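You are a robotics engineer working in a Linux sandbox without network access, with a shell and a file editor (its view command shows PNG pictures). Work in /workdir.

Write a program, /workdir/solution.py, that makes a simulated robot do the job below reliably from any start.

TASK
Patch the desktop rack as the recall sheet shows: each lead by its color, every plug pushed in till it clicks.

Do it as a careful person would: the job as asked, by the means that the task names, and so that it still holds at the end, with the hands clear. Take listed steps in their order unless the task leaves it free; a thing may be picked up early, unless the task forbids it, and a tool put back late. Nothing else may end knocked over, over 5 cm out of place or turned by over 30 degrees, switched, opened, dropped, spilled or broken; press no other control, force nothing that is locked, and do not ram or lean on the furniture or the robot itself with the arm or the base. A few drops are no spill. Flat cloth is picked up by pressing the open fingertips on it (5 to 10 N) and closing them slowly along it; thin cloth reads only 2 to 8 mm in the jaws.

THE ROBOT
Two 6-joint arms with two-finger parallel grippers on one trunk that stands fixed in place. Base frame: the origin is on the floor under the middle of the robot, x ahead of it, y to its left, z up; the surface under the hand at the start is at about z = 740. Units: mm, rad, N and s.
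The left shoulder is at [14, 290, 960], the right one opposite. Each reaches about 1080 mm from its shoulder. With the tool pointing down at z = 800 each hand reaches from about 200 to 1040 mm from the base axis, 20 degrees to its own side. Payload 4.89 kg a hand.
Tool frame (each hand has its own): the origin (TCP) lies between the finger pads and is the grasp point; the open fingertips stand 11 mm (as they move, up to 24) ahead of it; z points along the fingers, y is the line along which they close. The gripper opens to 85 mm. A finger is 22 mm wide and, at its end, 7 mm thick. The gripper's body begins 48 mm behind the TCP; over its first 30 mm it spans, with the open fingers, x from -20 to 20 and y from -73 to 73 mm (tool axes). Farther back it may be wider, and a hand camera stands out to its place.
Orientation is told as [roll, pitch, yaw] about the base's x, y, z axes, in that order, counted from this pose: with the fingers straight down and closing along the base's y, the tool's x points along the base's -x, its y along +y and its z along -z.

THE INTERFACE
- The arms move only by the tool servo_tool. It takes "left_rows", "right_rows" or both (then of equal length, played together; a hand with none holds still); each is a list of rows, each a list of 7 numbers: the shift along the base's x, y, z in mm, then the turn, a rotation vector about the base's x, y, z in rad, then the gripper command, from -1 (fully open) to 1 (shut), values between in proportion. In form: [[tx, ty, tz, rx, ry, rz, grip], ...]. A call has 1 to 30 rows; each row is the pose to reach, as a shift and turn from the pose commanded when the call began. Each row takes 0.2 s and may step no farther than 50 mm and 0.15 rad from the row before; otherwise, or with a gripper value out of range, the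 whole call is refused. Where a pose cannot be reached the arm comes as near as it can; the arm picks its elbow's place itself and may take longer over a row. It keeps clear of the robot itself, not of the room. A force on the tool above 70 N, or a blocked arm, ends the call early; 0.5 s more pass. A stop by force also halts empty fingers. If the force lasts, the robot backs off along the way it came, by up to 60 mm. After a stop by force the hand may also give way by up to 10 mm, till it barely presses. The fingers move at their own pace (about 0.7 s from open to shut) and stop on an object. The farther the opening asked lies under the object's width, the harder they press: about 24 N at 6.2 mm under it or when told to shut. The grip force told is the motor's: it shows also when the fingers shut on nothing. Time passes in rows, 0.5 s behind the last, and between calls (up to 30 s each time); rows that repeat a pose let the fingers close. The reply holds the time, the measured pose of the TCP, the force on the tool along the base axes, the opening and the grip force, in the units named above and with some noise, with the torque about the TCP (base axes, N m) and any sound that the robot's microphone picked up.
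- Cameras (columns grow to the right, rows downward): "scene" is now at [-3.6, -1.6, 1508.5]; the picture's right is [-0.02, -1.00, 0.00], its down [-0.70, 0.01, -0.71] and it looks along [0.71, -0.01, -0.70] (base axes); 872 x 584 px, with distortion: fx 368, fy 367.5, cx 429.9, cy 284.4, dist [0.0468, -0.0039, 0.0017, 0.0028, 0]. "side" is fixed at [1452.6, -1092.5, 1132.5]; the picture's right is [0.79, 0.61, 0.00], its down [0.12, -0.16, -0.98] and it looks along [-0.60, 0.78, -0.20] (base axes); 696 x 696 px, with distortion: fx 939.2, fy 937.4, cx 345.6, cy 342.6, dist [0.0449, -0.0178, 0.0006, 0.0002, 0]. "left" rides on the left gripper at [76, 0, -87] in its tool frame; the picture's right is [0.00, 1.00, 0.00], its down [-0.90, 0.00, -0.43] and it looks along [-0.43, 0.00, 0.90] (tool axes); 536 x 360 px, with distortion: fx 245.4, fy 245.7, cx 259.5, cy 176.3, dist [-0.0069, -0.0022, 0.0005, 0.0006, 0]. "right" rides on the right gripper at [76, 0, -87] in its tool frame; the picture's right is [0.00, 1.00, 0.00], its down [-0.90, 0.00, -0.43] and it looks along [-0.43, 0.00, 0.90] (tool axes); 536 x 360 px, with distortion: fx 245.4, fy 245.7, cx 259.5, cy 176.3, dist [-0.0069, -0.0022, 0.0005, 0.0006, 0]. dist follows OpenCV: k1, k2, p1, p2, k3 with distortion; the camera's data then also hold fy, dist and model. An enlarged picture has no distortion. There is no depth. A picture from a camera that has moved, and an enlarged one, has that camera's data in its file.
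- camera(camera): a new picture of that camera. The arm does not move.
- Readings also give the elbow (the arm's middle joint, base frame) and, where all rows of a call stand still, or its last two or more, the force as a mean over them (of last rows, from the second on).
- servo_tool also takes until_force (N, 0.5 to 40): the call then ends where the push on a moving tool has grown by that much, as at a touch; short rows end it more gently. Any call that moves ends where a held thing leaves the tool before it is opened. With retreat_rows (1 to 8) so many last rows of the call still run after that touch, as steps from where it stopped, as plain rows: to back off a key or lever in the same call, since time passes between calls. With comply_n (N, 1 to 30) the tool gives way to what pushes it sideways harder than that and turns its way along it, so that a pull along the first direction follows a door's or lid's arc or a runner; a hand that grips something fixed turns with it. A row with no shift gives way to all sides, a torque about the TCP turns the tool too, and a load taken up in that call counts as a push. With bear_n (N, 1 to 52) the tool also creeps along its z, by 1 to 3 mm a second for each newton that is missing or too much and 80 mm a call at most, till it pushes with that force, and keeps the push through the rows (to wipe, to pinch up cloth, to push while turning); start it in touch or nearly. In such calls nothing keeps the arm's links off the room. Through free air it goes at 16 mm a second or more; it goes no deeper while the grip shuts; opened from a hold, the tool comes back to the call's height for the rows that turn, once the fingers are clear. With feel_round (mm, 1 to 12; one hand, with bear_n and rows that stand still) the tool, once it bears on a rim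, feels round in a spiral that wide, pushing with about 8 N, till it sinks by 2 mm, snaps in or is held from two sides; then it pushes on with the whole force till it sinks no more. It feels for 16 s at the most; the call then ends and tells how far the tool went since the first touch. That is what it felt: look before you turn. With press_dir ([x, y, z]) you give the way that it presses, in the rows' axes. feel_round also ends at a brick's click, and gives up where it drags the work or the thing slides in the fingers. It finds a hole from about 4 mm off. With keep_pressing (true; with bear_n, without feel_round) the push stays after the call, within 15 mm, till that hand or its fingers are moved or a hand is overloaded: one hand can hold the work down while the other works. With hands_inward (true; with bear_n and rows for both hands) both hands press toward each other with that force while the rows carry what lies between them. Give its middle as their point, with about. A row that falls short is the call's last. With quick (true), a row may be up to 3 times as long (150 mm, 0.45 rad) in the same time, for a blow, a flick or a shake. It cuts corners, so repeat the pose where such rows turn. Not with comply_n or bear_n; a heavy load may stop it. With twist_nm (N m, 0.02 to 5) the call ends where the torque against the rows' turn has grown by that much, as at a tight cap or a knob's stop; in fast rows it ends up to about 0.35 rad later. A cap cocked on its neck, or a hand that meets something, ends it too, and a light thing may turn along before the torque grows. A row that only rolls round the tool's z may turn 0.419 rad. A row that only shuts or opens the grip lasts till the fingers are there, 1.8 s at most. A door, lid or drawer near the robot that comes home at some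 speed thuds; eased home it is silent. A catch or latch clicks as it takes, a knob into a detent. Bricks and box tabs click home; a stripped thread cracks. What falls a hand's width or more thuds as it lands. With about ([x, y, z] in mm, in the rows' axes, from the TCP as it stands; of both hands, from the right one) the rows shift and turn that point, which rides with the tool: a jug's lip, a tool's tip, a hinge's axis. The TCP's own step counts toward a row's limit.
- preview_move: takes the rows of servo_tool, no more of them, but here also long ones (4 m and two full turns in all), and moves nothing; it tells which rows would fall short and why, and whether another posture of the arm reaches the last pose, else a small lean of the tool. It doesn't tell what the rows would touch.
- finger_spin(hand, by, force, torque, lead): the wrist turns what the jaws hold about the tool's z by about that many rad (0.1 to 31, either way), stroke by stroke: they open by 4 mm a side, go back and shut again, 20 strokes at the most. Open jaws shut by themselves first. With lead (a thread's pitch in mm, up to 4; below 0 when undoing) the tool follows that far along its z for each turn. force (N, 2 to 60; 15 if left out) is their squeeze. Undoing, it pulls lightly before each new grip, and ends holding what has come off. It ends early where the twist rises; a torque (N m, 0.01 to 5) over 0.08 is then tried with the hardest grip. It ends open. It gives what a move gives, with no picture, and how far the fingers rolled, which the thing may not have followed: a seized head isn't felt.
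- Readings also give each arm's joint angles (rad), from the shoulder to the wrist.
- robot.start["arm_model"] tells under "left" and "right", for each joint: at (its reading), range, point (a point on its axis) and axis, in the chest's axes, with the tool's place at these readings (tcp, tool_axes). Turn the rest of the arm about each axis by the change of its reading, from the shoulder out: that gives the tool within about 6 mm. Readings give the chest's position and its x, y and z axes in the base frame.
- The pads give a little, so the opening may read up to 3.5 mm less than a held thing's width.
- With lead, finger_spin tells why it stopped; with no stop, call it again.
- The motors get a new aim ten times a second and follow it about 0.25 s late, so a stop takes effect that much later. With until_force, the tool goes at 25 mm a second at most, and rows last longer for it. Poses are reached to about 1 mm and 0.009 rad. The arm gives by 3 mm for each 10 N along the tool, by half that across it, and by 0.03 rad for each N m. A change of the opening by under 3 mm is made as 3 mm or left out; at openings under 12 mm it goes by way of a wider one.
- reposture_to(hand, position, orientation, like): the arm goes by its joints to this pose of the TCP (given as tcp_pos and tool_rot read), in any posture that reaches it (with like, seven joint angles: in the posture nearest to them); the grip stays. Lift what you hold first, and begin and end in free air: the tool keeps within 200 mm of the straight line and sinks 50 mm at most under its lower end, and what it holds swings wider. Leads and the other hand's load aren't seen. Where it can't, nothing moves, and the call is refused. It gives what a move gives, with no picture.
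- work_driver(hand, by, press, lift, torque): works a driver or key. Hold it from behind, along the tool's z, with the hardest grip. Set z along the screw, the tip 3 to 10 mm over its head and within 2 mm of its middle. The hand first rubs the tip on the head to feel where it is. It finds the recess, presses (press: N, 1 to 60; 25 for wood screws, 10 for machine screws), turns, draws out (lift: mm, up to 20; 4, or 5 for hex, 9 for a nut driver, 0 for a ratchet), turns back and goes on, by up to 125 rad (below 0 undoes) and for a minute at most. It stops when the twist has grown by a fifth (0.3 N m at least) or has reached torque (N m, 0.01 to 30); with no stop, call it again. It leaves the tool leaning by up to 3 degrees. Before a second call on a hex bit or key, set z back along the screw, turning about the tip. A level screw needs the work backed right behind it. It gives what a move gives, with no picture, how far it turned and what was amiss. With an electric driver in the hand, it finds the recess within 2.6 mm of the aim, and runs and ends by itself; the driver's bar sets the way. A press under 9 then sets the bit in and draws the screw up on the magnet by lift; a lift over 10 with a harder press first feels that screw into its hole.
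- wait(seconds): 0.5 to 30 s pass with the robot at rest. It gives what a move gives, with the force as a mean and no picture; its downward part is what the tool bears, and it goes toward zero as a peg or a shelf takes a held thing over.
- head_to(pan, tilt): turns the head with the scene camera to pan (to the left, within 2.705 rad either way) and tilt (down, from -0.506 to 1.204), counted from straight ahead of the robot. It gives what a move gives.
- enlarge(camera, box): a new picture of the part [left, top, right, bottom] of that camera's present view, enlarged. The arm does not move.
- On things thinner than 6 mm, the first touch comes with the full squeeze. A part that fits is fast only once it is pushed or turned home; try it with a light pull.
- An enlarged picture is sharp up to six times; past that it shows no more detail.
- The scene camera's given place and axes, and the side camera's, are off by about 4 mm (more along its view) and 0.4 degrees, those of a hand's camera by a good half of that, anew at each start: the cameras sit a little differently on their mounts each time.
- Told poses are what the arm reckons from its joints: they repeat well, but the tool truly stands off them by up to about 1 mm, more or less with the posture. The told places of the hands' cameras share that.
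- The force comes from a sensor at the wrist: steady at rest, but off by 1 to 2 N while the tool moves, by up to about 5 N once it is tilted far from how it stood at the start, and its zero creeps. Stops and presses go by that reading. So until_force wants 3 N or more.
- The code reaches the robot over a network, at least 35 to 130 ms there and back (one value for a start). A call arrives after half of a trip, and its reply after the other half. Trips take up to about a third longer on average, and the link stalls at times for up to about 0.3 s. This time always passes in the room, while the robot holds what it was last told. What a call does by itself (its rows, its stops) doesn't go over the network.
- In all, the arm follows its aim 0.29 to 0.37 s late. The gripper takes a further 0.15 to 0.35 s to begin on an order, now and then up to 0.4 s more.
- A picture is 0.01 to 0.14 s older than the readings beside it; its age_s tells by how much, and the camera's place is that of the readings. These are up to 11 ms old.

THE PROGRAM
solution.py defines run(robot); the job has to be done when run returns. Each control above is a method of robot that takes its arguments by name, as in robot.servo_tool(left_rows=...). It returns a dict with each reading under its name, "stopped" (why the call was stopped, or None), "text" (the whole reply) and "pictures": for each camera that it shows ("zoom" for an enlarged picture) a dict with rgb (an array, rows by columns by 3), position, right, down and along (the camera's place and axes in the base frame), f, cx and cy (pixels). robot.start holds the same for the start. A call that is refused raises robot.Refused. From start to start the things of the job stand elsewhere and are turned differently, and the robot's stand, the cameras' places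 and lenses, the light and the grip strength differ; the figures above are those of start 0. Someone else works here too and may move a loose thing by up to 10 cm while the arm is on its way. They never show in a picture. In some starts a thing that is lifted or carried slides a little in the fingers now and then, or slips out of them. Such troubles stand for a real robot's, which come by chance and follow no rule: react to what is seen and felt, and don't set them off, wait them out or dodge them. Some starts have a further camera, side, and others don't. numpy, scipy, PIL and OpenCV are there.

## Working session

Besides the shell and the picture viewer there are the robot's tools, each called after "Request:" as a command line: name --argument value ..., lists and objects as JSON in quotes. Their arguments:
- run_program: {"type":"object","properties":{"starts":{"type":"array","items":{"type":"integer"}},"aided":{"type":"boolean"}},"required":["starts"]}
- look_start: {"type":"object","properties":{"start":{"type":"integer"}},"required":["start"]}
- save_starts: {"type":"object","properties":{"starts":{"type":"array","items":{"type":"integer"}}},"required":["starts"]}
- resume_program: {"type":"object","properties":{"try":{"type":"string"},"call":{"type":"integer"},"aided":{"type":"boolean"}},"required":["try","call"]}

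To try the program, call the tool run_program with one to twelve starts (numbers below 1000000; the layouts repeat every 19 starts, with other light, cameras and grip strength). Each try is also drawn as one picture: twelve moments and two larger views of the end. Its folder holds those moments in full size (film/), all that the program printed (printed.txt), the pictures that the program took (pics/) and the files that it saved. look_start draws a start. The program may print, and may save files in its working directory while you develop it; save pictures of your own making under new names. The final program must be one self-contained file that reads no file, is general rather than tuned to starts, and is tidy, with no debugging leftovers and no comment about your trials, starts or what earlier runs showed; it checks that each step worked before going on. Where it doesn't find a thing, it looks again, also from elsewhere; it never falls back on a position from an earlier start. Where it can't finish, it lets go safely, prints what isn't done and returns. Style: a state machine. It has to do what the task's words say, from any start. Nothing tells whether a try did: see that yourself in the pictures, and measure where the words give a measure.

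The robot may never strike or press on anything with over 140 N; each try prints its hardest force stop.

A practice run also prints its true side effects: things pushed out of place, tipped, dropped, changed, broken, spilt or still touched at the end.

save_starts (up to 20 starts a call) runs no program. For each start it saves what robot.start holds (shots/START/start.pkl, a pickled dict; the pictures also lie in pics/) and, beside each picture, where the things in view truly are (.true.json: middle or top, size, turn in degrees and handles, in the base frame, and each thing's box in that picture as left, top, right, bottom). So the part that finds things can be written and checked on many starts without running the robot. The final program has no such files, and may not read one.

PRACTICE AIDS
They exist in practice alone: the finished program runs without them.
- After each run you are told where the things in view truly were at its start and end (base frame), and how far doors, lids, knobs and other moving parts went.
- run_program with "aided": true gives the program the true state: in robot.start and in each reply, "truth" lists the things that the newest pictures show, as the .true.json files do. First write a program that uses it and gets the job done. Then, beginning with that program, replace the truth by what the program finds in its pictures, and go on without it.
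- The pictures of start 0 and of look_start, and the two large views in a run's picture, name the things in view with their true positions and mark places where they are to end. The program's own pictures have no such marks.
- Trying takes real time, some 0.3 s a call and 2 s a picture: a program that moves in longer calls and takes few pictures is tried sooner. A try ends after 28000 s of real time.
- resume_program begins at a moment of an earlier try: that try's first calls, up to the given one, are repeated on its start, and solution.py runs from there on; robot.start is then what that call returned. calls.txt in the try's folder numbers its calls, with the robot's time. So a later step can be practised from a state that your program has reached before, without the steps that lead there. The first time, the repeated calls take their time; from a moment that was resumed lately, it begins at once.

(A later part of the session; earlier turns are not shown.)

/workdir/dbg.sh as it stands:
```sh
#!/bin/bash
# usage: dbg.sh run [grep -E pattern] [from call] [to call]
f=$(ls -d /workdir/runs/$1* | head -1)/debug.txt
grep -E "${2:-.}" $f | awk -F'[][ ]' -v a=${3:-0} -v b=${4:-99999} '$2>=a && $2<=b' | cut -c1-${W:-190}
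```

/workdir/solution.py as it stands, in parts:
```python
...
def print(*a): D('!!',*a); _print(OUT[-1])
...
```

```bash
cd /workdir && cp solution.py keep_018_debug.py && cp -r src src_018 && cat > stats.py <<'E'
import re,glob,sys,numpy as np
np.set_printoptions(suppress=True,precision=2,linewidth=200)
for f in sorted(g for a in sys.argv[1:] for g in glob.glob(f'/workdir/runs/{a}*/debug.txt')):
    t=open(f).read(); n=lambda p: len(re.findall(p,t))
    fl=lambda p: np.array(re.findall(p,t),float)
    held=fl(r' held <d (\S+) y (\S+) depth (\S+) tilt (\S+) yaw \S+> was <d (\S+) y \S+ depth (\S+) tilt (\S+) yaw \S+> (\S+)')
    tr=fl(r'track <\[ *(\S+) +(\S+) +\S+ *\] (\S+)> shown \S+ share (\S+)')
    print(f.split('/')[-2],'grip',np.median(fl(r'closed \S+ (\S+)')),'HO',n('== HAND_OVER'),'LD',n('== LAY_DOWN'),'RG',n('== REGRIP'),'felt',n(' felt '),'adv',n(' advance '),'push',n(' push '),'!!',n('!!')-1,
      '| dd',np.round(np.abs(held[:,0]-held[:,4]).max(),1),'dt',np.round(np.abs(held[:,3]-held[:,6]).max(),1),'mindepth',held[:,2].min(),'hs',held[:,7].min(),'| rack',np.ptp(tr[:,:3],axis=0),tr[:,3].min(),'| gaps',fl(r'gap \d (-?[\d.]+)').max(),n(r'gap \d None'),'cal',fl(r'calibrate \w+ \[.*\] (\S+)'),'Fmax',fl(r'push depth \S+ F \[ *(\S+)').max())
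E
python3 stats.py 018; cat runs/018*/debug.txt | grep 'reply:' | cut -d' ' -f6- | sed 's/[0-9.-]\+/N/g' | cut -c1-160 | sort | uniq -c | sort -rn | head
```

```text
018_start20 grip 43.8 HO 0 LD 0 RG 0 felt 0 adv 10 push 10 !! 0 | dd 1.5 dt 3.5 mindepth 3.2 hs 0.76 | rack [3.1  1.9  0.46] 0.79 | gaps -0.75 0 cal [0.97 0.88] Fmax 24.5
018_start24 grip 43.8 HO 0 LD 0 RG 0 felt 0 adv 10 push 10 !! 0 | dd 1.1 dt 4.4 mindepth 4.3 hs 0.74 | rack [3.   2.2  0.89] 0.8 | gaps -0.75 0 cal [0.97 0.87] Fmax 22.2
018_start25 grip 32.8 HO 0 LD 0 RG 0 felt 0 adv 10 push 10 !! 0 | dd 0.9 dt 0.8 mindepth 4.4 hs 0.79 | rack [2.2  1.5  0.54] 0.77 | gaps 0.0 0 cal [0.96 0.96] Fmax 23.8
018_start26 grip 33.0 HO 0 LD 0 RG 0 felt 0 adv 10 push 10 !! 0 | dd 1.4 dt 2.5 mindepth 3.9 hs 0.7 | rack [2.5  1.7  0.89] 0.77 | gaps -0.75 0 cal [0.9  0.87] Fmax 23.9
018_start27 grip 43.8 HO 1 LD 0 RG 0 felt 0 adv 10 push 10 !! 0 | dd 0.6 dt 2.5 mindepth 2.8 hs 0.84 | rack [2.3 2.8 0.6] 0.82 | gaps -0.5 0 cal [0.97 0.87] Fmax 24.8
018_start28 grip 32.8 HO 0 LD 0 RG 0 felt 0 adv 10 push 10 !! 0 | dd 1.2 dt 2.0 mindepth 4.6 hs 0.78 | rack [1.8  1.4  0.44] 0.85 | gaps -0.75 0 cal [0.97 0.96] Fmax 22.9
018_start29 grip 31.85 HO 2 LD 0 RG 0 felt 0 adv 11 push 10 !! 0 | dd 1.2 dt 0.6 mindepth 2.4 hs 0.8 | rack [2.8  2.5  0.27] 0.78 | gaps -0.75 0 cal [0.88 0.87] Fmax 25.3
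018_start30 grip 22.8 HO 1 LD 0 RG 0 felt 2 adv 9 push 10 !! 0 | dd 0.7 dt 3.7 mindepth 3.1 hs 0.76 | rack [3.2  1.4  0.66] 0.81 | gaps -0.75 0 cal [0.96 0.85] Fmax 23.8
018_start32 grip 24.8 HO 1 LD 0 RG 0 felt 1 adv 12 push 10 !! 0 | dd 2.0 dt 2.9 mindepth 3.8 hs 0.8 | rack [3.2  3.3  0.46] 0.82 | gaps -0.5 0 cal [0.86 0.97] Fmax 23.1
018_start33 grip 41.650000000000006 HO 0 LD 0 RG 0 felt 1 adv 9 push 11 !! 0 | dd 1.4 dt 3.2 mindepth 4.4 hs 0.77 | rack [5.7 2.2 1.7] 0.85 | gaps -0.75 0 cal [0.96 0.97] Fmax 21.9
018_start37 grip 28.5 HO 3 LD 0 RG 0 felt 0 adv 10 push 10 !! 0 | dd 1.3 dt 0.6 mindepth 2.0 hs 0.86 | rack [3.1 4.3 0.3] 0.7 | gaps -0.5 0 cal [0.82 0.88] Fmax 25.9
018_start41 grip 34.5 HO 0 LD 0 RG 0 felt 2 adv 14 push 10 !! 0 | dd 0.8 dt 2.2 mindepth 5.1 hs 0.78 | rack [2.6  1.9  0.46] 0.7 | gaps -0.5 0 cal [0.87 0.96] Fmax 23.5
    120 reply: heard: snap
      6 reply: the left tool went since the first touch: [N, N, N] stopped in row N (left hand): it sank and bears again, or is held from two sides; the commanded pose 
```

```bash
cd /workdir && grep -h 'tray (\|tray None' runs/018*/debug.txt | sed 's/np.float64//g; s/\([0-9]\.[0-9][0-9]\)[0-9]*/\1/g' | cut -d' ' -f5- | paste - - ; for r in 018_start41 018_start32 018_start33 018_start30 018_start29; do echo == $r; W=150 ./dbg.sh $r ' probe | felt | advance | push ' | cut -d' ' -f1,4- | sed 's/ w 1[0-9.]*$//' | grep -B1 -A2 -E 'felt|advance True|click 0' | grep -v '^--' ; done
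```

```text
(array([ 225.1, -217.6,   14.3]), ((0.82), (0.81)))	(array([219.4, 209.3,  13.8]), ((0.94), (0.92)))
(array([205.9, 206.4,  14.7]), ((0.93), (0.91)))	(array([ 202.3, -211.1,   15.2]), ((0.83), (0.79)))
(array([ 219.3, -206.3,   13. ]), ((0.84), (0.81)))	(array([220.5, 208.9,  12.6]), ((0.93), (0.91)))
(array([ 197.9, -224. ,   11.8]), ((0.83), (0.80)))	(array([200.9, 205.7,  11.5]), ((0.95), (0.92)))
(array([ 225.7, -218.4,   14.9]), ((0.84), (0.81)))	(array([217.8, 209.4,  14.3]), ((0.95), (0.92)))
(array([ 220.6, -223.7,   13.5]), ((0.84), (0.83)))	(array([223.8, 207.1,  13.1]), ((0.94), (0.91)))
(array([219. , 206.6,  14.2]), ((0.94), (0.91)))	(array([ 218. , -203.4,   14.8]), ((0.82), (0.79)))
(array([210.3, 204.3,  13.4]), ((0.94), (0.91)))	(array([ 202.5, -200.1,   14. ]), ((0.85), (0.82)))
(array([208.3, 211.4,  13. ]), ((0.93), (0.89)))	(array([ 219.7, -216.9,   13.4]), ((0.84), (0.81)))
(array([ 190.3, -202.7,   13.9]), ((0.86), (0.83)))	(array([203.1, 208.1,  13.6]), ((0.92), (0.91)))
(array([219.5, 212.8,  14.3]), ((0.95), (0.92)))	(array([ 222.7, -205.8,   14.7]), ((0.83), (0.81)))
(array([ 204.4, -199.1,   12.8]), ((0.81), (0.79)))	(array([221.5, 208.8,  12.2]), ((0.94), (0.91)))
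== 018_start41
[284 probe depth 1.07 F [ 1.5  0.8 -0.2] at [ 0.2 -0.8]
[285 felt depth 12.24 F [4.2 0.5 0. ] at [-0.2 -2.2]
[287 advance True from [ 3.8 -0.1 -0.1] depth 9.93 F [ 0.2 -0.7  0.4] at [-0.2 -1.8]
[289 advance True from [-0.4 -0.8  0.5] depth 10.75 F [ 3.3 -0.4  0.1] at [-0.1 -2.3]
[291 advance True from [ 4.2 -1.2  2.2] depth 11.98 F [ 0.7 -0.1  0.9] at [ 0.2 -2.5]
[293 advance True from [3.6 0.  0.7] depth 9.88 F [ 2.1  0.1 -3.4] at [-0.3 -1.8]
[295 advance True from [ 2.8  0.  -2.2] depth 9.8 F [ 2.9  0.1 -0.7] at [-0.3 -1.5]
[309 probe depth 0.9 F [ 1.4  0.1 -1.6] at [-0.5 -0.4]
[310 felt depth 17.69 F [ 2.5  0.  -1.1] at [-0.3 -2.1]
[311 push depth 33.34 F [ 9.6 -1.4 -2.5] at [-0.2 -3.8] click 1 room 5
[340 probe depth 8.06 F [ 0.9 -0.7  0.2] at [ 0.1 -1. ]
== 018_start32
[159 probe depth 1.83 F [0.3 0.  0.1] at [0.3 0.5]
[160 felt depth 11.91 F [ 2.6 -0.3  0.1] at [0.1 0.2]
[162 advance True from [ 2.7 -0.4 -0.1] depth 10.65 F [-1.5  0.4 -2. ] at [-0.1  0. ]
[164 advance True from [-2.4  0.1 -2.4] depth 12.55 F [ 0.4 -0.6 -0.5] at [-0.1 -0.5]
[166 advance False from [-1.  -0.3 -0.4] depth 15.82 F [ 4.2 -1.  -0.6] at [-0.2 -1.5]
[167 push depth 30.99 F [22.4 -2.1 -1.3] at [-0.6 -2.4] click 1 room 8
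== 018_start33
[114 probe depth 4.77 F [ 0.3 -0.3 -0.6] at [-0.2 -1.2]
[115 felt depth 17.12 F [ 3.1 -1.  -2.2] at [ 0.  -1.5]
[116 push depth 32.81 F [13.3  2.  -2.7] at [ 0.9 -3.4] click 0 room 2
[117 push depth 36.35 F [11.7  1.4 -3.6] at [ 0.8 -3.4] click 1 room 0
[145 probe depth 8.36 F [ 0.7  0.8 -2.7] at [-0.  -0.9]
== 018_start30
[75 probe depth 7.67 F [ 1.1  0.4 -1.5] at [ 0.2 -0.7]
[77 advance True from [ 1.2  0.6 -1.4] depth 13.21 F [-2.2 -0.3  0.1] at [ 0.1 -1. ]
[79 advance False from [-2.8  0.3  0.1] depth 15.41 F [ 3.7 -0.2  1.8] at [-0.1 -1.3]
[80 push depth 31.93 F [20.4  4.7 -1.1] at [ 0.7 -2.2] click 1 room 2
[114 probe depth 2.36 F [-0.3  0.5 -0.9] at [0.3 0.3]
[115 felt depth 18.61 F [ 3.5  0.3 -0.1] at [-0.3 -0.1]
[116 push depth 31.15 F [17.1 -0.8 -3.5] at [-0.3 -1.2] click 1 room 8
[144 probe depth 8.55 F [0.4 1.2 1. ] at [-0.2 -0.7]
[361 probe depth 2.22 F [ 0.2  0.  -0.2] at [-0.  -0.3]
[362 felt depth 17.5 F [-0.1  1.3  0.2] at [ 0.4 -1.6]
[363 push depth 33.18 F [12.4 -1.5  0.5] at [ 0.4 -3.1] click 1 room 3
== 018_start29
[333 probe depth 8.45 F [0.5 0.1 0. ] at [-0.2 -0.3]
[335 advance True from [0.5 0.3 0.3] depth 14.02 F [-3.3 -1.2  0. ] at [-0.1 -0.4]
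[337 advance False from [-2.8 -0.6  0.6] depth 15.33 F [ 3.3 -0.2  0.3] at [-0.3 -0.8]
[338 push depth 33.15 F [14.3  1.3 -1.6] at [ 0.2 -2.3] click 1 room 1
```

```bash
cd /workdir && W=170 ./dbg.sh 018_start41 'held|track|calib|plan|down|insertion' 260 312 | cut -d' ' -f1,3-; W=170 ./dbg.sh 018_start41 'held |probe|calib' | cut -d' ' -f1,3-
```

```text
[264 p35] track <[739.8 -48.9 740. ] -0.32> shown 0.13 share 1.0
[264 p35] plan <[826.6 280.8 748.6] yaw -37.9 pitch -0.0> ('left', '<d 22.0 y 0.00 depth 5.7 tilt 0.0 yaw 0.0>', 0, 0.1) 0.09
[267 p36] plan <[826.3 281.5 751.1] yaw -38.8 pitch -0.0> ('left', '<d 22.0 y 0.00 depth 5.7 tilt 0.0 yaw 0.0>', 0, 0.1) 0.09
[271 p36] down False [ 0.2  0.3 -1.5] tips z 743.98 rim 88.95
[276 p37] track <[739.9 -49.6 740.4] -0.25> shown 0.34 share 0.83
[277 p38] held <d 22.2 y 0.38 depth 5.9 tilt -1.6 yaw -0.3> was <d 22.1 y -0.00 depth 7.2 tilt -0.1 yaw -0.0> 0.87
[277 p38] insertion roll -8.0 0.1
[285 p38]   reply: the left tool went since the first touch: [-10.3, 0.3, 1.3] stopped in row 4 (left hand): it sank and bears again, or is held from two sides; the 
[300 p39] track <[740.2 -49.7 740.4] -0.23> shown 0.34 share 0.83
[301 p40] held <d 21.8 y 0.07 depth 5.8 tilt -3.8 yaw -0.3> was <d 22.2 y 0.38 depth 5.9 tilt -1.6 yaw -0.3> 0.88
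[301 p40] insertion roll -8.0 0.19
[310 p40]   reply: the left tool went since the first touch: [-16.0, -0.3, -0.4] stopped in row 4 (left hand): it sank and bears again, or is held from two sides; th
[9 p3] calibrate right [2.7 2.  3.1] 0.87
[13 p5] calibrate left [ 0.5 -0.7  3.4] 0.96
[35 p10] held <d 21.9 y 0.67 depth 6.0 tilt -0.3 yaw 0.0> was <d 21.9 y 0.00 depth 6.2 tilt -0.1 yaw -0.0> 0.83
[44 p10] probe depth 8.17 F [ 1.3 -1.8 -1.4] at [ 0.2 -0.9]
[69 p14] held <d 21.2 y 0.75 depth 6.0 tilt -0.4 yaw 0.1> was <d 21.7 y 0.00 depth 7.1 tilt 0.0 yaw -0.0> 0.87
[77 p14] probe depth 8.76 F [0.  0.1 0.3] at [ 0.3 -0.9]
[102 p18] held <d 21.4 y 0.27 depth 5.9 tilt -0.6 yaw -0.2> was <d 22.2 y -0.00 depth 7.8 tilt -0.0 yaw -0.0> 0.83
[108 p18] probe depth 7.94 F [ 1.4 -1.1  0.3] at [ 0.3 -0.9]
[136 p22] held <d 22.2 y 0.32 depth 5.8 tilt -0.2 yaw -0.2> was <d 21.9 y 0.00 depth 7.7 tilt 0.2 yaw -0.0> 0.9
[144 p22] probe depth 8.22 F [ 0.8 -1.4  0.2] at [ 0.2 -0.4]
[169 p26] held <d 22.6 y 0.63 depth 6.4 tilt -0.0 yaw -0.1> was <d 22.5 y -0.00 depth 6.8 tilt 0.1 yaw 0.0> 0.85
[177 p26] probe depth 9.13 F [ 1.1 -0.9  0.8] at [ 0.3 -0.9]
[206 p30] held <d 21.1 y 0.78 depth 5.8 tilt -0.6 yaw 0.0> was <d 21.7 y 0.00 depth 6.2 tilt 0.0 yaw -0.0> 0.85
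[214 p30] probe depth 8.05 F [ 0.8  0.2 -0.6] at [-0.  -1.2]
[245 p34] held <d 21.5 y 0.16 depth 5.1 tilt -0.4 yaw -0.2> was <d 21.9 y 0.00 depth 5.5 tilt 0.2 yaw -0.0> 0.85
[252 p34] probe depth 8.73 F [0.3 0.1 0.9] at [-0.1 -0.9]
[277 p38] held <d 22.2 y 0.38 depth 5.9 tilt -1.6 yaw -0.3> was <d 22.1 y -0.00 depth 7.2 tilt -0.1 yaw -0.0> 0.87
[284 p38] probe depth 1.07 F [ 1.5  0.8 -0.2] at [ 0.2 -0.8]
[285 p38]   reply: the left tool went since the first touch: [-10.3, 0.3, 1.3] stopped in row 4 (left hand): it sank and bears again, or is held from two sides; the 
[301 p40] held <d 21.8 y 0.07 depth 5.8 tilt -3.8 yaw -0.3> was <d 22.2 y 0.38 depth 5.9 tilt -1.6 yaw -0.3> 0.88
[309 p40] probe depth 0.9 F [ 1.4  0.1 -1.6] at [-0.5 -0.4]
[310 p40]   reply: the left tool went since the first touch: [-16.0, -0.3, -0.4] stopped in row 4 (left hand): it sank and bears again, or is held from two sides; th
[334 p44] held <d 22.2 y 0.81 depth 6.1 tilt -0.5 yaw -0.1> was <d 22.9 y -0.00 depth 6.6 tilt 0.0 yaw -0.0> 0.78
[340 p44] probe depth 8.06 F [ 0.9 -0.7  0.2] at [ 0.1 -1. ]
[365 p48] held <d 21.4 y 0.76 depth 6.8 tilt -1.1 yaw -0.0> was <d 21.9 y 0.00 depth 7.1 tilt 0.1 yaw -0.0> 0.84
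[373 p48] probe depth 8.65 F [0.5 0.1 0.1] at [ 0.  -1.5]
```

```bash
cd /workdir && ls && wc -l src/*.py && cat build.py && cat x_test.py && cat src/a_geometry.py src/b_picture.py src/c_fit.py src/d_hand.py
```

```text
build.py
common.py
dbg.sh
debug.py
dev.py
edit.py
exp_data.py
exp_ho.py
keep_018_debug.py
lib0.py
mkresume.py
mont.py
pics
runs
see.py
shots
showlog.py
solution.py
src
src_018
start0
stats.py
t_cal.py
t_finger.py
t_handover.py
t_plan.py
t_plan2.py
t_plug.py
t_press.py
t_rack.py
t_sheet.py
t_spot.py
t_tray.py
t_tray2.py
t_v.py
view
x_exp.py
x_off.py
x_resume.py
x_test.py
  266 src/a_geometry.py
   61 src/b_picture.py
   80 src/c_fit.py
  247 src/d_hand.py
  262 src/e_sight.py
  236 src/f_plan.py
  587 src/g_job.py
 1739 total
import sys,glob
final='--final' in sys.argv
parts=sorted(glob.glob('/workdir/src/[a-y]_*.py'))
src='\n\n'.join(open(f).read().strip('\n')+'\n' for f in parts)
if final:
    src='\n'.join(l for l in src.split('\n') if not l.rstrip().endswith('#D'))
else:
    for extra in ['/workdir/debug.py']+[a for a in sys.argv[1:] if a.endswith('.py')]:
        src+='\n\n'+open(extra).read()
open('/workdir/solution.py','w').write(src)
compile(src,'solution.py','exec')
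print(len(src.split('\n')),'lines')
MAX_SETBACKS=10
"""Patch a desktop rack as its recall sheet shows.

Lengths are in mm, angles in rad and forces in N, all in the robot's base frame.
"""
import itertools
import re
from dataclasses import dataclass, field, replace
from enum import Enum, auto
from functools import lru_cache

import cv2
import numpy as np
from scipy import ndimage
from scipy.optimize import least_squares
from scipy.spatial import cKDTree
from scipy.spatial.distance import cdist
from scipy.spatial.transform import Rotation

# ---------------------------------------------------------------- shapes of the things

DESK_Z = 740.0

# Rack frame: origin under its middle, x out of the jack face, y along the row of jacks.
RACK_FRONT, RACK_END, RACK_TOP, KNOB_TOP = 55.0, 180.0, 81.0, 93.0
JACK_HEIGHT = 44.0
JACK_Y = -157.5 + 35.0 * np.arange(10)

# Plug frame: origin where the pin leaves the barrel, the axis runs back toward the cable.
PIN, PIN_R = 29.6, 3.1
BARREL, BARREL_R = 32.7, 6.2
PLUG_REAR = 41.5

# Sheet frame: origin under the lower edge of its face, x the way it faces, y along the edge.
SHEET_HALF, SHEET_LENGTH, SHEET_SLOPE = 210.0, 306.0, np.radians(60.0)

# Tray frame: origin on its rim's front corner next to the rack, x out of the front, y along the front rim.
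RIM_TOP, RIM_WIDTH, RIM_LENGTH = DESK_Z + 14.0, 4.0, 250.0

HANDS = ("left", "right")
SIDE = {"left": 1.0, "right": -1.0}
X, Y, Z = np.eye(3)
DOWN = np.diag([-1.0, 1.0, -1.0])


# ---------------------------------------------------------------- geometry

def unit(v):
    v = np.asarray(v, float)
    return v / np.linalg.norm(v, axis=-1, keepdims=True)


def turn(vector):
    return Rotation.from_rotvec(vector).as_matrix()


def turn_between(start, end):
    return Rotation.from_matrix(end @ start.T).as_rotvec()


@dataclass
class Pose:
    """A rigid frame: its origin p and its axes as the columns of R."""
    p: np.ndarray
    R: np.ndarray

    def to_world(self, points):
        return np.asarray(points, float) @ self.R.T + self.p

    def to_local(self, points):
        return (np.asarray(points, float) - self.p) @ self.R

    def carrying(self, other):
        return Pose(self.to_world(other.p), self.R @ other.R)

    def shifted(self, shift):
        return Pose(self.p + shift, self.R)

    def toward(self, other, part):
        return Pose(self.p + part * (other.p - self.p), turn(part * turn_between(self.R, other.R)) @ self.R)


@dataclass
class Plug:
    """A plug's origin and the direction from its tip to its cable."""
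    p: np.ndarray
    axis: np.ndarray

    def at(self, along):
        return self.p + np.multiply.outer(along, self.axis)

    def out_of(self, frame):
        return Plug(frame.to_world(self.p), frame.R @ self.axis)

    def into(self, frame):
        return Plug(frame.to_local(self.p), frame.R.T @ self.axis)

    def frame(self, up=Z):
        """Axes like those of a hand that reaches down to the plug, the camera over the tip."""
        z = -unit(up - (up @ self.axis) * self.axis)
        return Pose(self.p, np.column_stack([-self.axis, np.cross(z, -self.axis), z]))


def upright(x, y, z, yaw):
    return Pose(np.array([x, y, z], float), turn(yaw * Z))


def holding_pose(plug, held, roll):
    """The tool pose that brings a plug lying at `held` in the tool to `plug`, rolled about its axis."""
    target = turn(roll * plug.axis) @ plug.frame().R
    R = target @ held.frame(-Z).R.T
    return Pose(plug.p - R @ held.p, R)


def box_distance(points, centre, half):
    d = np.abs(points - centre) - half
    return np.linalg.norm(np.maximum(d, 0), axis=-1) + np.minimum(d.max(axis=-1), 0)


def segment_distance(points, a, b):
    t = np.clip((points - a) @ (b - a) / ((b - a) @ (b - a)), 0, 1)
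    return np.linalg.norm(points - a - t[..., None] * (b - a), axis=-1)


# ---------------------------------------------------------------- the robot's shape and reach

FINGER_HALF, FINGER_THICK = 11.0, 7.0


def knuckle(width):
    """(y, z) of the joint that carries a finger, in the tool frame."""
    y = width / 2 + 7.7
    return np.array([y, -77.5 + np.sqrt(57.5 ** 2 - (y - 13.2) ** 2)])


def fingertip_z(width):
    return knuckle(width)[1] + 44.4


@lru_cache(maxsize=None)
def gripper_parts(width):
    """Points on the skin of each convex part of the gripper, in the tool frame; the camera comes last."""
    joint = knuckle(width)
    outer = joint + [18.0, -6.5]
    swing = np.radians(33.3) - np.arcsin((joint[0] - 13.2) / 57.5)
    crank = np.array([30.6, -83.5]) + 31.7 * np.array([np.cos(swing), np.sin(swing)])
    root = np.array([13.2, -77.5])
    pad, back = width / 2 + 3.5, width / 2 + 10.5
    bars = [((pad, joint[1] + 10), (pad, joint[1] + 40.9), 3.5, FINGER_HALF, FINGER_HALF),
            ((back, joint[1]), (back, joint[1] + 34), 3.5, 7.5, 7.5),
            (joint, (joint + root) / 2, 6.5, 14.0, 19.5), ((joint + root) / 2, root, 6.5, 19.5, 19.5),
            (joint, outer, 6.5, 13.5, 13.5), (outer, crank, 6.5, 13.5, 13.5),
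            (crank, (30.6, -83.5), 7.0, 13.5, 13.5)]
    parts = []
    for (a, b, r, half_a, half_b), side in itertools.product(bars, (-1, 1)):
        a, b = np.array([half_a, *a]), np.array([half_b, *b])
        spine = np.linspace(a, b, int(np.linalg.norm(b - a) / 5) + 2)
        rim = [(1, 1), (1, -1), (-1, 1), (-1, -1)] if r < 5 else [(1, 0), (-1, 0), (0, 1), (0, -1)]
        parts.append(np.vstack([(spine + [0, r * dy, r * dz]) * [face, side, 1]
                                for dy, dz in rim for face in (-1, 1)]))
    ring = np.linspace(0, 2 * np.pi, 16, endpoint=False)
    body = np.array([(np.interp(-z, [50, 102], [17, 39]) * np.cos(a),
                      np.interp(-z, [50, 85, 102], [22, 43, 39]) * np.sin(a), z)
                     for z in np.arange(-50.0, -205.0, -13.0) for a in ring])
    lattice = np.array(list(itertools.product((-1, 0, 1), repeat=3)), float)
    housing = lattice * [13, 16, 19] + [-50, 0, -103]
    camera = (14 * lattice) @ turn(-0.445 * Y).T + [83, 0, -101]
    return parts + [body[:64], np.vstack([body[64:], housing, camera])]


@lru_cache(maxsize=None)
def gripper_points(width):
    return np.vstack(gripper_parts(width))


@lru_cache(maxsize=None)
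def footprint(width):
    """Points on the two fingers' ends and on the way that they sweep in closing by 7 mm."""
    across = np.linspace(width / 2 - 3.5, width / 2 + FINGER_THICK, 5)
    return np.array(list(itertools.product(np.linspace(-FINGER_HALF, FINGER_HALF, 9), [*across, *-across],
                                           [fingertip_z(width)])))


class Kinematics:
    """Where an arm's links lie for a tool pose, in the elbow-up posture that it starts in."""
    SPARE_REACH, MAX_TWIST = 8.0, 2.95

    def __init__(self, start, hand):
        model = start["arm_model"][hand]
        chest = Pose(np.array(start["chest position"]), np.array(start["chest axes"]).T)
        base, shoulder, _, elbow, wrist, bend, flange = chest.to_world(model["point"])
        across = chest.R @ unit(model["axis"][1])
        tool_z = chest.R @ unit(model["axis"][6])
        centre = flange + ((bend - flange) @ tool_z) * tool_z
        self.base = np.array([*base[:2], shoulder[2]])
        self.offsets = [(point - base) @ across for point in (shoulder, elbow, bend)]
        self.upper = np.linalg.norm(np.cross(elbow - shoulder, across))
        self.fore = np.linalg.norm(np.cross(wrist - elbow, across))
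        self.neck = np.linalg.norm(centre - bend)
        self.tool = np.linalg.norm(chest.to_world(model["tcp"]) - centre)

    def posture(self, pose):
        """Reach to spare, the last joint's angle and the links as spheres (centres, radii)."""
        upper_side, fore_side, wrist_side = self.offsets
        z = pose.R[:, 2]
        centre = pose.p - self.tool * z
        v = centre - self.base
        heading = np.arctan2(v[1], v[0]) - np.arcsin(np.clip(wrist_side / np.hypot(v[0], v[1]), -1, 1))
        ahead = np.array([np.cos(heading), np.sin(heading), 0])
        across = np.array([-ahead[1], ahead[0], 0])
        neck = unit(np.cross(z, across))
        bend = centre - self.neck * neck
        out, up = (bend - self.base) @ ahead, bend[2] - self.base[2]
        span = np.hypot(out, up)
        rise = np.arctan2(up, out) + np.arccos(np.clip(
            (self.upper ** 2 + span ** 2 - self.fore ** 2) / (2 * self.upper * span), -1, 1))
        elbow = self.base + self.upper * (np.cos(rise) * ahead + np.sin(rise) * Z)
        wrist = bend + (fore_side - wrist_side) * across
        inward = np.sign(wrist_side) * across
        links = [(self.base + upper_side * across, elbow + upper_side * across, 55),
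                 (elbow + upper_side * across + 20 * inward, elbow, 62),
                 (elbow + fore_side * across, wrist, 42), (wrist - 20 * inward, bend, 45),
                 (bend - 20 * neck, centre, 45), (centre - 20 * z, centre + 60 * z, 45)]
        t = np.linspace(0, 1, 14)[:, None]
        spheres = np.vstack([a + t * (b - a) for a, b, _ in links])
        radii = np.repeat([r for _, _, r in links], len(t))
        twist = np.arctan2(np.cross(neck, pose.R[:, 0]) @ z, -neck @ pose.R[:, 0])
        return self.upper + self.fore - span, twist, spheres, radii


@dataclass
class Desk:
    """What is known of the things on the desk."""
    rack: Pose = None
    sheet: Pose = None
    trays: list = field(default_factory=list)
    seated: dict = field(default_factory=dict)
    failed_grips: list = field(default_factory=list)

    def jack(self, index, gap=0.0):
        """A plug that stands `gap` short of home in that jack."""
        return Plug(self.rack.to_world([RACK_FRONT + gap, JACK_Y[index], JACK_HEIGHT]), self.rack.R[:, 0])

    def rack_corners(self):
        return self.rack.to_world(list(itertools.product((-56, 54), (-RACK_END, RACK_END), (0, RACK_TOP))))

    def rack_distance(self, points):
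        local = self.rack.to_local(points)
        return np.minimum(box_distance(local, [0, 0, RACK_TOP / 2], [RACK_FRONT, RACK_END, RACK_TOP / 2]),
                          box_distance(local, [-7, 0, RACK_TOP], [8, 166, KNOB_TOP - RACK_TOP]))

    def sheet_distance(self, points):
        local = self.sheet.to_local(points)
        board = box_distance(local @ turn(SHEET_SLOPE * Y),
                             [-SHEET_LENGTH / 2, 0, -3], [SHEET_LENGTH / 2, SHEET_HALF, 3])
        return np.minimum(board, box_distance(local, [-140, 0, 80], [55, 180, 80]))

    def rim_distance(self, points):
        """The least distance to the trays' rims that face the rack and the front."""
        bars = [np.array([RIM_LENGTH, RIM_WIDTH, 20]) / 2, np.array([RIM_WIDTH, RIM_LENGTH, 20]) / 2]
        return min((box_distance(tray.to_local(points), half * [-1, 1, -1], half).min()
                    for tray in self.trays for half in bars), default=np.inf)

    def seated_distance(self, points):
        plugs = [self.jack(index) for index in self.seated]
        return min((segment_distance(points, plug.p, plug.at(BARREL)).min() - BARREL_R for plug in plugs),
                   default=np.inf)
# ---------------------------------------------------------------- pictures

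class Picture:
    """A picture with its camera."""

    def __init__(self, data, correction=0.0):
        self.rgb = np.ascontiguousarray(data["rgb"][..., :3], np.float32)
        self.camera = Pose(np.asarray(data["position"], float) + correction,
                           np.column_stack([data["right"], data["down"], data["along"]]))
        self.focal = np.array([data["f"], data.get("fy", data["f"])])
        self.centre = np.array([data["cx"], data["cy"]])
        self.dist = data.get("dist")
        self.size = np.array(self.rgb.shape[1::-1])
        self.covered = np.zeros(self.rgb.shape[:2], np.uint8)

    def cover(self, points):
        """Leave out the part of the picture that a convex body with these corners hides."""
        points = points[self.camera.to_local(points)[:, 2] > 5]
        if len(points) > 2:
            hull = cv2.convexHull(np.rint(np.clip(self.project(points), -4000, 4000)).astype(np.int32))
            cv2.fillConvexPoly(self.covered, hull, 1)

    def project(self, points):
        local = self.camera.to_local(points)
        depth = np.maximum(local[..., 2], 1e-3)
        x, y = local[..., 0] / depth, local[..., 1] / depth
        if self.dist is not None:
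            k1, k2, p1, p2, k3 = self.dist
            r2 = np.minimum(x * x + y * y, 3.0)
            gain = 1 + r2 * (k1 + r2 * (k2 + r2 * k3))
            x, y = (x * gain + 2 * p1 * x * y + p2 * (r2 + 2 * x * x),
                    y * gain + 2 * p2 * x * y + p1 * (r2 + 2 * y * y))
        return np.stack([x, y], axis=-1) * self.focal + self.centre

    def scale_at(self, points):
        """Pixels to a millimetre at these points."""
        return self.focal[0] / max(np.median(self.camera.to_local(points)[..., 2]), 1.0)

    def shows(self, pixels):
        inside = np.all((pixels >= 1) & (pixels <= self.size - 2), axis=-1)
        index = np.rint(np.clip(pixels, 0, self.size - 1)).astype(int)
        return inside & (self.covered[index[..., 1], index[..., 0]] == 0)

    def colours(self, pixels):
        """The colours at a two-dimensional array of pixel places."""
        pixels = np.clip(pixels, -10, 5000).astype(np.float32)
        return cv2.remap(self.rgb, pixels[..., 0], pixels[..., 1], cv2.INTER_LINEAR, borderMode=cv2.BORDER_REPLICATE)

    def flatten(self, frame, xs, ys):
        """The picture laid onto the frame's x-y plane (rows along x), and where it is seen."""
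        grid = np.stack([*np.meshgrid(xs, ys, indexing="ij"), np.zeros((len(xs), len(ys)))], axis=-1)
        pixels = self.project(frame.to_world(grid))
        return self.colours(pixels), self.shows(pixels)

    def box_round(self, points, margin=8.0):
        """The smallest box of the picture's own shape that holds the points."""
        pixels = self.project(points)
        low, high = pixels.min(axis=0) - margin, pixels.max(axis=0) + margin
< truncated lines 388-390 >
...nt(round(v)) for v in (*low, *(low + size))]
# ---------------------------------------------------------------- fitting a shape to the edges in a picture

ANY_CHANGE = np.zeros(3)
BRIGHTER = np.ones(3)


@dataclass
class Outline:
    """Points on a shape's edges. Seen from the camera, the colour changes by `changes` from the
    left of each tangent to its right."""
    points: np.ndarray
    tangents: np.ndarray
    changes: np.ndarray

    @staticmethod
    def line(a, b, count, change):
        a, b = np.asarray(a, float), np.asarray(b, float)
        return Outline(np.linspace(a, b, count), np.tile(unit(b - a), (count, 1)), np.tile(change, (count, 1)))

    @staticmethod
    def joined(parts):
        return Outline(*(np.vstack([getattr(part, name) for part in parts])
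                         for name in ("points", "tangents", "changes")))

    def out_of(self, frame):
        return Outline(frame.to_world(self.points), self.tangents @ frame.R.T, self.changes)


def find_edges(picture, outline, reach):
    """For each point: where the edge lies (within `reach` pixels), its normal, whether it is in view, and found."""
    pixels = picture.project(outline.points)
    along = unit(picture.project(outline.points + 0.2 * outline.tangents) - pixels + 1e-9)
    across = along[:, ::-1] * [-1, 1]
    steps = np.arange(-reach - 2, reach + 2.01, 0.5)
    grid = pixels[:, None] + steps[:, None] * across[:, None]
    profile = np.mean([picture.colours(grid + k * along[:, None]) for k in (-1.5, -0.5, 0.5, 1.5)], axis=0)
    blur = max(0.8, reach / 10)
    slope = ndimage.gaussian_filter1d(np.sqrt(np.maximum(profile, 0)), 2 * blur, axis=1, order=1) * blur
    size = np.linalg.norm(outline.changes, axis=1, keepdims=True)
    strength = np.where(size > 0, np.einsum("nkc,nc->nk", slope, outline.changes) / np.maximum(size, 1e-9),
                        np.linalg.norm(slope, axis=2))
    peaks = (strength == ndimage.maximum_filter1d(strength, 3, axis=1)) & picture.shows(grid)
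    score = np.where(peaks & (np.abs(steps) <= reach), strength * np.exp(-(steps / reach) ** 2), 0)
    best, rows = np.clip(score.argmax(axis=1), 1, len(steps) - 2), np.arange(len(pixels))
    before, peak, after = (strength[rows, best + k] for k in (-1, 0, 1))
    offset = steps[best] + 0.25 * (before - after) / np.minimum(before - 2 * peak + after, -1e-9)
    seen = picture.shows(pixels)
    return pixels + offset[:, None] * across, across, seen, seen & (score[rows, best] > 0.04)


def fit_outline(pictures, outline_at, spread, reaches, start=None):
    """Fit the numbers of `outline_at(numbers, eye)`, each expected within its `spread` round 0.

    The edges are sought within each of `reaches` (mm) in turn. Returns the numbers and the share
    of the outline in view that lies on an edge."""
    spread, share = np.asarray(spread, float), 0.0
    values = np.zeros(len(spread)) if start is None else start
    for reach in reaches:
        views = []
        for picture in pictures:
            outline = outline_at(values, picture.camera.p)
            pixels = max(2.0, reach * picture.scale_at(outline.points))
            views.append((picture, max(0.6, 0.2 * pixels), *find_edges(picture, outline, pixels)))
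        if sum(found.sum() for *_, found in views) < 3 * len(spread):
            return values, 0.0

        def misses(trial):
            parts = []
            for picture, tolerance, places, across, _, found in views:
                offsets = picture.project(outline_at(trial, picture.camera.p).points) - places
                parts.append((offsets * across).sum(axis=1)[found] / tolerance)
            return np.concatenate(parts)

        def costs(trial):
            miss = misses(trial)
            return np.concatenate([np.sign(miss) * np.sqrt(np.log1p(miss ** 2)), trial / spread])

        values = least_squares(costs, values, x_scale=spread, ftol=1e-3, max_nfev=20).x
        share = (np.abs(misses(values)) < 2).sum() / sum(seen.sum() for *_, seen, _ in views)
    return values, share
# ---------------------------------------------------------------- one hand

class Setback(Exception):
    """A step did not work out; the job goes on from looking again."""


class Link:
    """The robot and its latest readings."""

    def __init__(self, robot):
        self.robot = robot
        self.readings = dict(robot.start)
        self.clicks = 0

    def call(self, control, **arguments):
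        reply = getattr(self.robot, control)(**arguments)
        self.readings.update(reply)
        self.clicks += bool(re.search(r"heard:.*(snap|click)", reply["text"]))
        return reply


class Hand:
    """An arm with its gripper and its camera."""

    def __init__(self, link, name):
        self.link, self.name, self.side = link, name, SIDE[name]
        self.arm = Kinematics(link.robot.start, name)
        self.opening = 85.0
        self.held = self.partner = None
        self.camera_error = np.zeros(3)
        self.calibrated = False
        self.lens = Picture(link.robot.start["pictures"][name])
        self.mount = Pose(self.pose.to_local(self.lens.camera.p), self.pose.R.T @ self.lens.camera.R)

    @property
    def pose(self):
        turned = Rotation.from_euler("xyz", self.link.readings[f"{self.name}_tool_rot"]).as_matrix()
        return Pose(np.array(self.link.readings[f"{self.name}_tcp_pos"], float), turned @ DOWN)

    @property
    def width(self):
        return self.link.readings[f"{self.name}_width"]

    @property
    def force(self):
        return np.array(self.link.readings[f"{self.name}_contact_force"], float)

    def play(self, poses, **options):
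        """One call through poses that are counted from where the tool stands."""
        start, grip = self.pose, float(np.clip(1 - self.opening / 42.5, -1, 1))
        rows = [[*map(float, pose.p - start.p), *map(float, turn_between(start.R, pose.R)), grip] for pose in poses]
        return self.link.call("servo_tool", **{f"{self.name}_rows": rows}, **options)

    def follow(self, corners, step=30.0, **options):
        """Move through the corners; returns why the move was stopped, or None."""
        poses = list(path_through([self.pose, *corners], step, 0.12))
        while poses:
            start = self.pose
            count = 1
            while (count < min(len(poses), 30)
                   and np.linalg.norm(turn_between(start.R, poses[count].R)) < 2.4):
                count += 1
            lead_in = list(path_through([start, poses[0]], 45.0, 0.14))[:-1]
            count = max(1, min(count, 30 - len(lead_in)))
            stopped = self.play((lead_in + poses[:count])[:30], **options)["stopped"]
            if stopped:
                return stopped
            poses = poses[count:]
        return None

    def settle(self, target, point=np.zeros(3), within=0.5, tries=3):
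        """Correct the pose until the tool's `point` stands where it would at the target."""
        for _ in range(tries):
            miss = target.to_world(point) - self.pose.to_world(point)
            slant = np.linalg.norm(turn_between(self.pose.R, target.R))
            if np.linalg.norm(miss) < within and slant < 0.015:
                return
            self.follow([target if slant >= 0.015 else self.pose.shifted(miss)], step=10.0)

    def shift(self, by, step=10.0, **options):
        return self.follow([self.pose.shifted(by)], step, **options)

    def rest(self):
        """The force on the tool once it stands still."""
        self.play([self.pose] * 2)
        return self.force

    def ease(self, free):
        """Give way until the force is nearly that of the free tool."""
        push = self.pose.R.T @ (self.rest() - free)
        self.shift(self.pose.R @ (push * [0.25, 0.2, 0.3]))

    def open_to(self, opening):
        if opening != self.opening:
            self.opening = opening
            self.play([self.pose] * 4)

    def grasp(self):
        """Shut the fingers and wait for their squeeze to build up."""
        self.open_to(0.0)
        for _ in range(2):
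            if self.link.readings[f"{self.name}_grasp_force"] < 15:
                self.rest()

    def look(self, points=None, bare=False):
        """A picture from this hand's camera, enlarged round the points if any are given.

        Unless it is wanted bare, what the gripper hides is left out."""
        if points is None:
            data = self.link.call("camera", camera=self.name)["pictures"][self.name]
        else:
            box = self.view_from(self.pose).box_round(points)
            data = self.link.call("enlarge", camera=self.name, box=box)["pictures"]["zoom"]
        picture = Picture(data, self.pose.R @ self.camera_error)
        if not bare:
            self.cover_in(picture)
        return picture

    def cover_in(self, picture):
        for part in gripper_parts(round(self.width))[:-1]:
            picture.cover(self.pose.to_world(part))

    def calibrate(self):
        """Find how the camera sits on its mount from where it sees the open fingers."""
        outline = finger_outline(85.0).out_of(self.pose)
        picture, tool = self.look(outline.points, bare=True), self.pose
        fits = [fit_outline([picture], lambda error, eye: outline.out_of(Pose(-tool.R @ error, np.eye(3))),
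                            [3, 3, 3], (4, 2, 1, 0.5, 0.3), np.array(start, float))
                for start in ((0, 0, 0), (3, 0, -3), (-3, 0, 3), (3, 0, 3), (-3, 0, -3))]
        error, share = max(fits, key=lambda fit: fit[1])
        D('calibrate', self.name, error, share)  #D
        if share > 0.6:
            self.camera_error, self.calibrated = self.camera_error + error, True

    def view_from(self, pose):
        """The camera as it would stand with the tool at that pose."""
        self.lens.camera = Pose(pose.to_world(self.mount.p + self.camera_error), pose.R @ self.mount.R)
        return self.lens

    def skin(self, width=None):
        """Points on the gripper and on the plug that it holds, in the tool frame."""
        points = gripper_points(round(self.width if width is None else width))
        if self.held is None:
            return points
        spine = self.held.at(np.arange(-PIN, PLUG_REAR, 6.0))
        return np.vstack([points, spine + PIN_R * Z])


def path_through(corners, step, turn_step):
    for a, b in zip(corners, corners[1:]):
        count = int(np.ceil(max(np.linalg.norm(b.p - a.p) / step,
                                np.linalg.norm(turn_between(a.R, b.R)) / turn_step, 1)))
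        for k in range(1, count + 1):
            yield a.toward(b, k / count)


# ---------------------------------------------------------------- ways through the room

class Body:
    """The room that an arm and its gripper take up at one pose."""

    def __init__(self, hand, pose, width):
        self.centres, self.radii = hand.arm.posture(pose)[2:]
        self.skin = cKDTree(pose.to_world(gripper_points(round(width))))

    def distance(self, other):
        return min((cdist(self.centres, other.centres) - self.radii[:, None] - other.radii).min(),
                   (other.skin.query(self.centres)[0] - self.radii).min(),
                   (self.skin.query(other.centres)[0] - other.radii).min(),
                   self.skin.query(other.skin.data[::2])[0].min())


def within_reach(hand, pose):
    """The pose, leant outward as far as it takes to reach it."""
    outward = unit((pose.p - hand.arm.base) * [1, 1, 0])
    for lean in np.arange(0, 0.85, 0.04):
        leant = Pose(pose.p, turn(lean * np.cross(outward, Z)) @ pose.R)
        if hand.arm.posture(leant)[0] > hand.arm.SPARE_REACH + 4:
            return leant
    return pose


class Room:
    """The room that a hand has between the things on the desk and the other arm."""

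    def __init__(self, hand, desk):
        self.hand, self.desk, self.skin = hand, desk, hand.skin()
        self.other = Body(hand.partner, hand.partner.pose, hand.partner.width)
        reach, twist = hand.arm.posture(hand.pose)[:2]
        self.least_reach = min(hand.arm.SPARE_REACH / 2, reach - 2)
        self.most_twist = max(hand.arm.MAX_TWIST, abs(twist)) + 0.05

    def at(self, pose):
        """How much there is at a pose; below 0 where the pose is out of reach."""
        hand, desk = self.hand, self.desk
        reach, twist, spheres, radii = hand.arm.posture(pose)
        if reach < self.least_reach or abs(twist) > self.most_twist:
            return -100.0
        points = pose.to_world(self.skin)
        return min(desk.rack_distance(points).min(), desk.seated_distance(points), points[:, 2].min() - DESK_Z,
                   desk.sheet_distance(points).min() - 8, (desk.sheet_distance(spheres) - radii).min() - 4,
                   Body(hand, pose, hand.width).distance(self.other) - 8)

    def along(self, corners, enough):
        """The least along a way, counted up to `enough`."""
        least, last = enough, self.hand.arm.posture(corners[0])[1]
        for pose in path_through(corners, 12.0, 0.1):
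            twist = self.hand.arm.posture(pose)[1]
            if abs(twist - last) > 1.0:
                return -100.0
            last = twist
            least = min(least, self.at(pose))
            if least < min(enough, 4.0):
                break
        return least

    def way_to(self, goal, margin=12.0):
        """Corners of a clear way to the goal: straight if that will do, else over the things."""
        hand, start = self.hand, self.hand.pose
        enough = min(margin, self.at(start) - 1, self.at(goal) - 1)
        ways = [[goal]]
        for height in (0, 835, 870, 930, 1000, 1070, 1130):
            height = max(height, start.p[2], goal.p[2])
            up, over = (within_reach(hand, Pose(np.array([*pose.p[:2], height]), pose.R)) for pose in (start, goal))
            level = within_reach(hand, Pose((up.p + over.p) / 2, DOWN))
            bends = [within_reach(hand, Pose(np.array([a.p[0], b.p[1], height]), up.toward(over, 0.5).R))
                     for a, b in ((up, over), (over, up))]
            ways += [[up, over, goal], [up, level, over, goal]] + [[up, bend, over, goal] for bend in bends]
        rooms = []
        for way in ways if self.at(goal) > 0 else []:
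            rooms.append(self.along([start, *way], enough))
            if rooms[-1] >= enough:
                return way
        if max(rooms, default=0.0) < 4.0:
            raise Setback(f"there is no clear way for the {hand.name} arm")
        return ways[int(np.argmax(rooms))]


def travel(hand, desk, goal, step=30.0):
    """Go to the goal by a clear way."""
    for _ in range(3):
        if hand.follow(Room(hand, desk).way_to(goal), step):
            raise Setback(f"the {hand.name} hand was stopped on its way")
        if np.linalg.norm(hand.pose.p - goal.p) < 5:
            return
        D('fell short', hand.name, hand.pose.p, goal.p, hand.force)  #D
    raise Setback(f"the {hand.name} hand did not get where it should")
```

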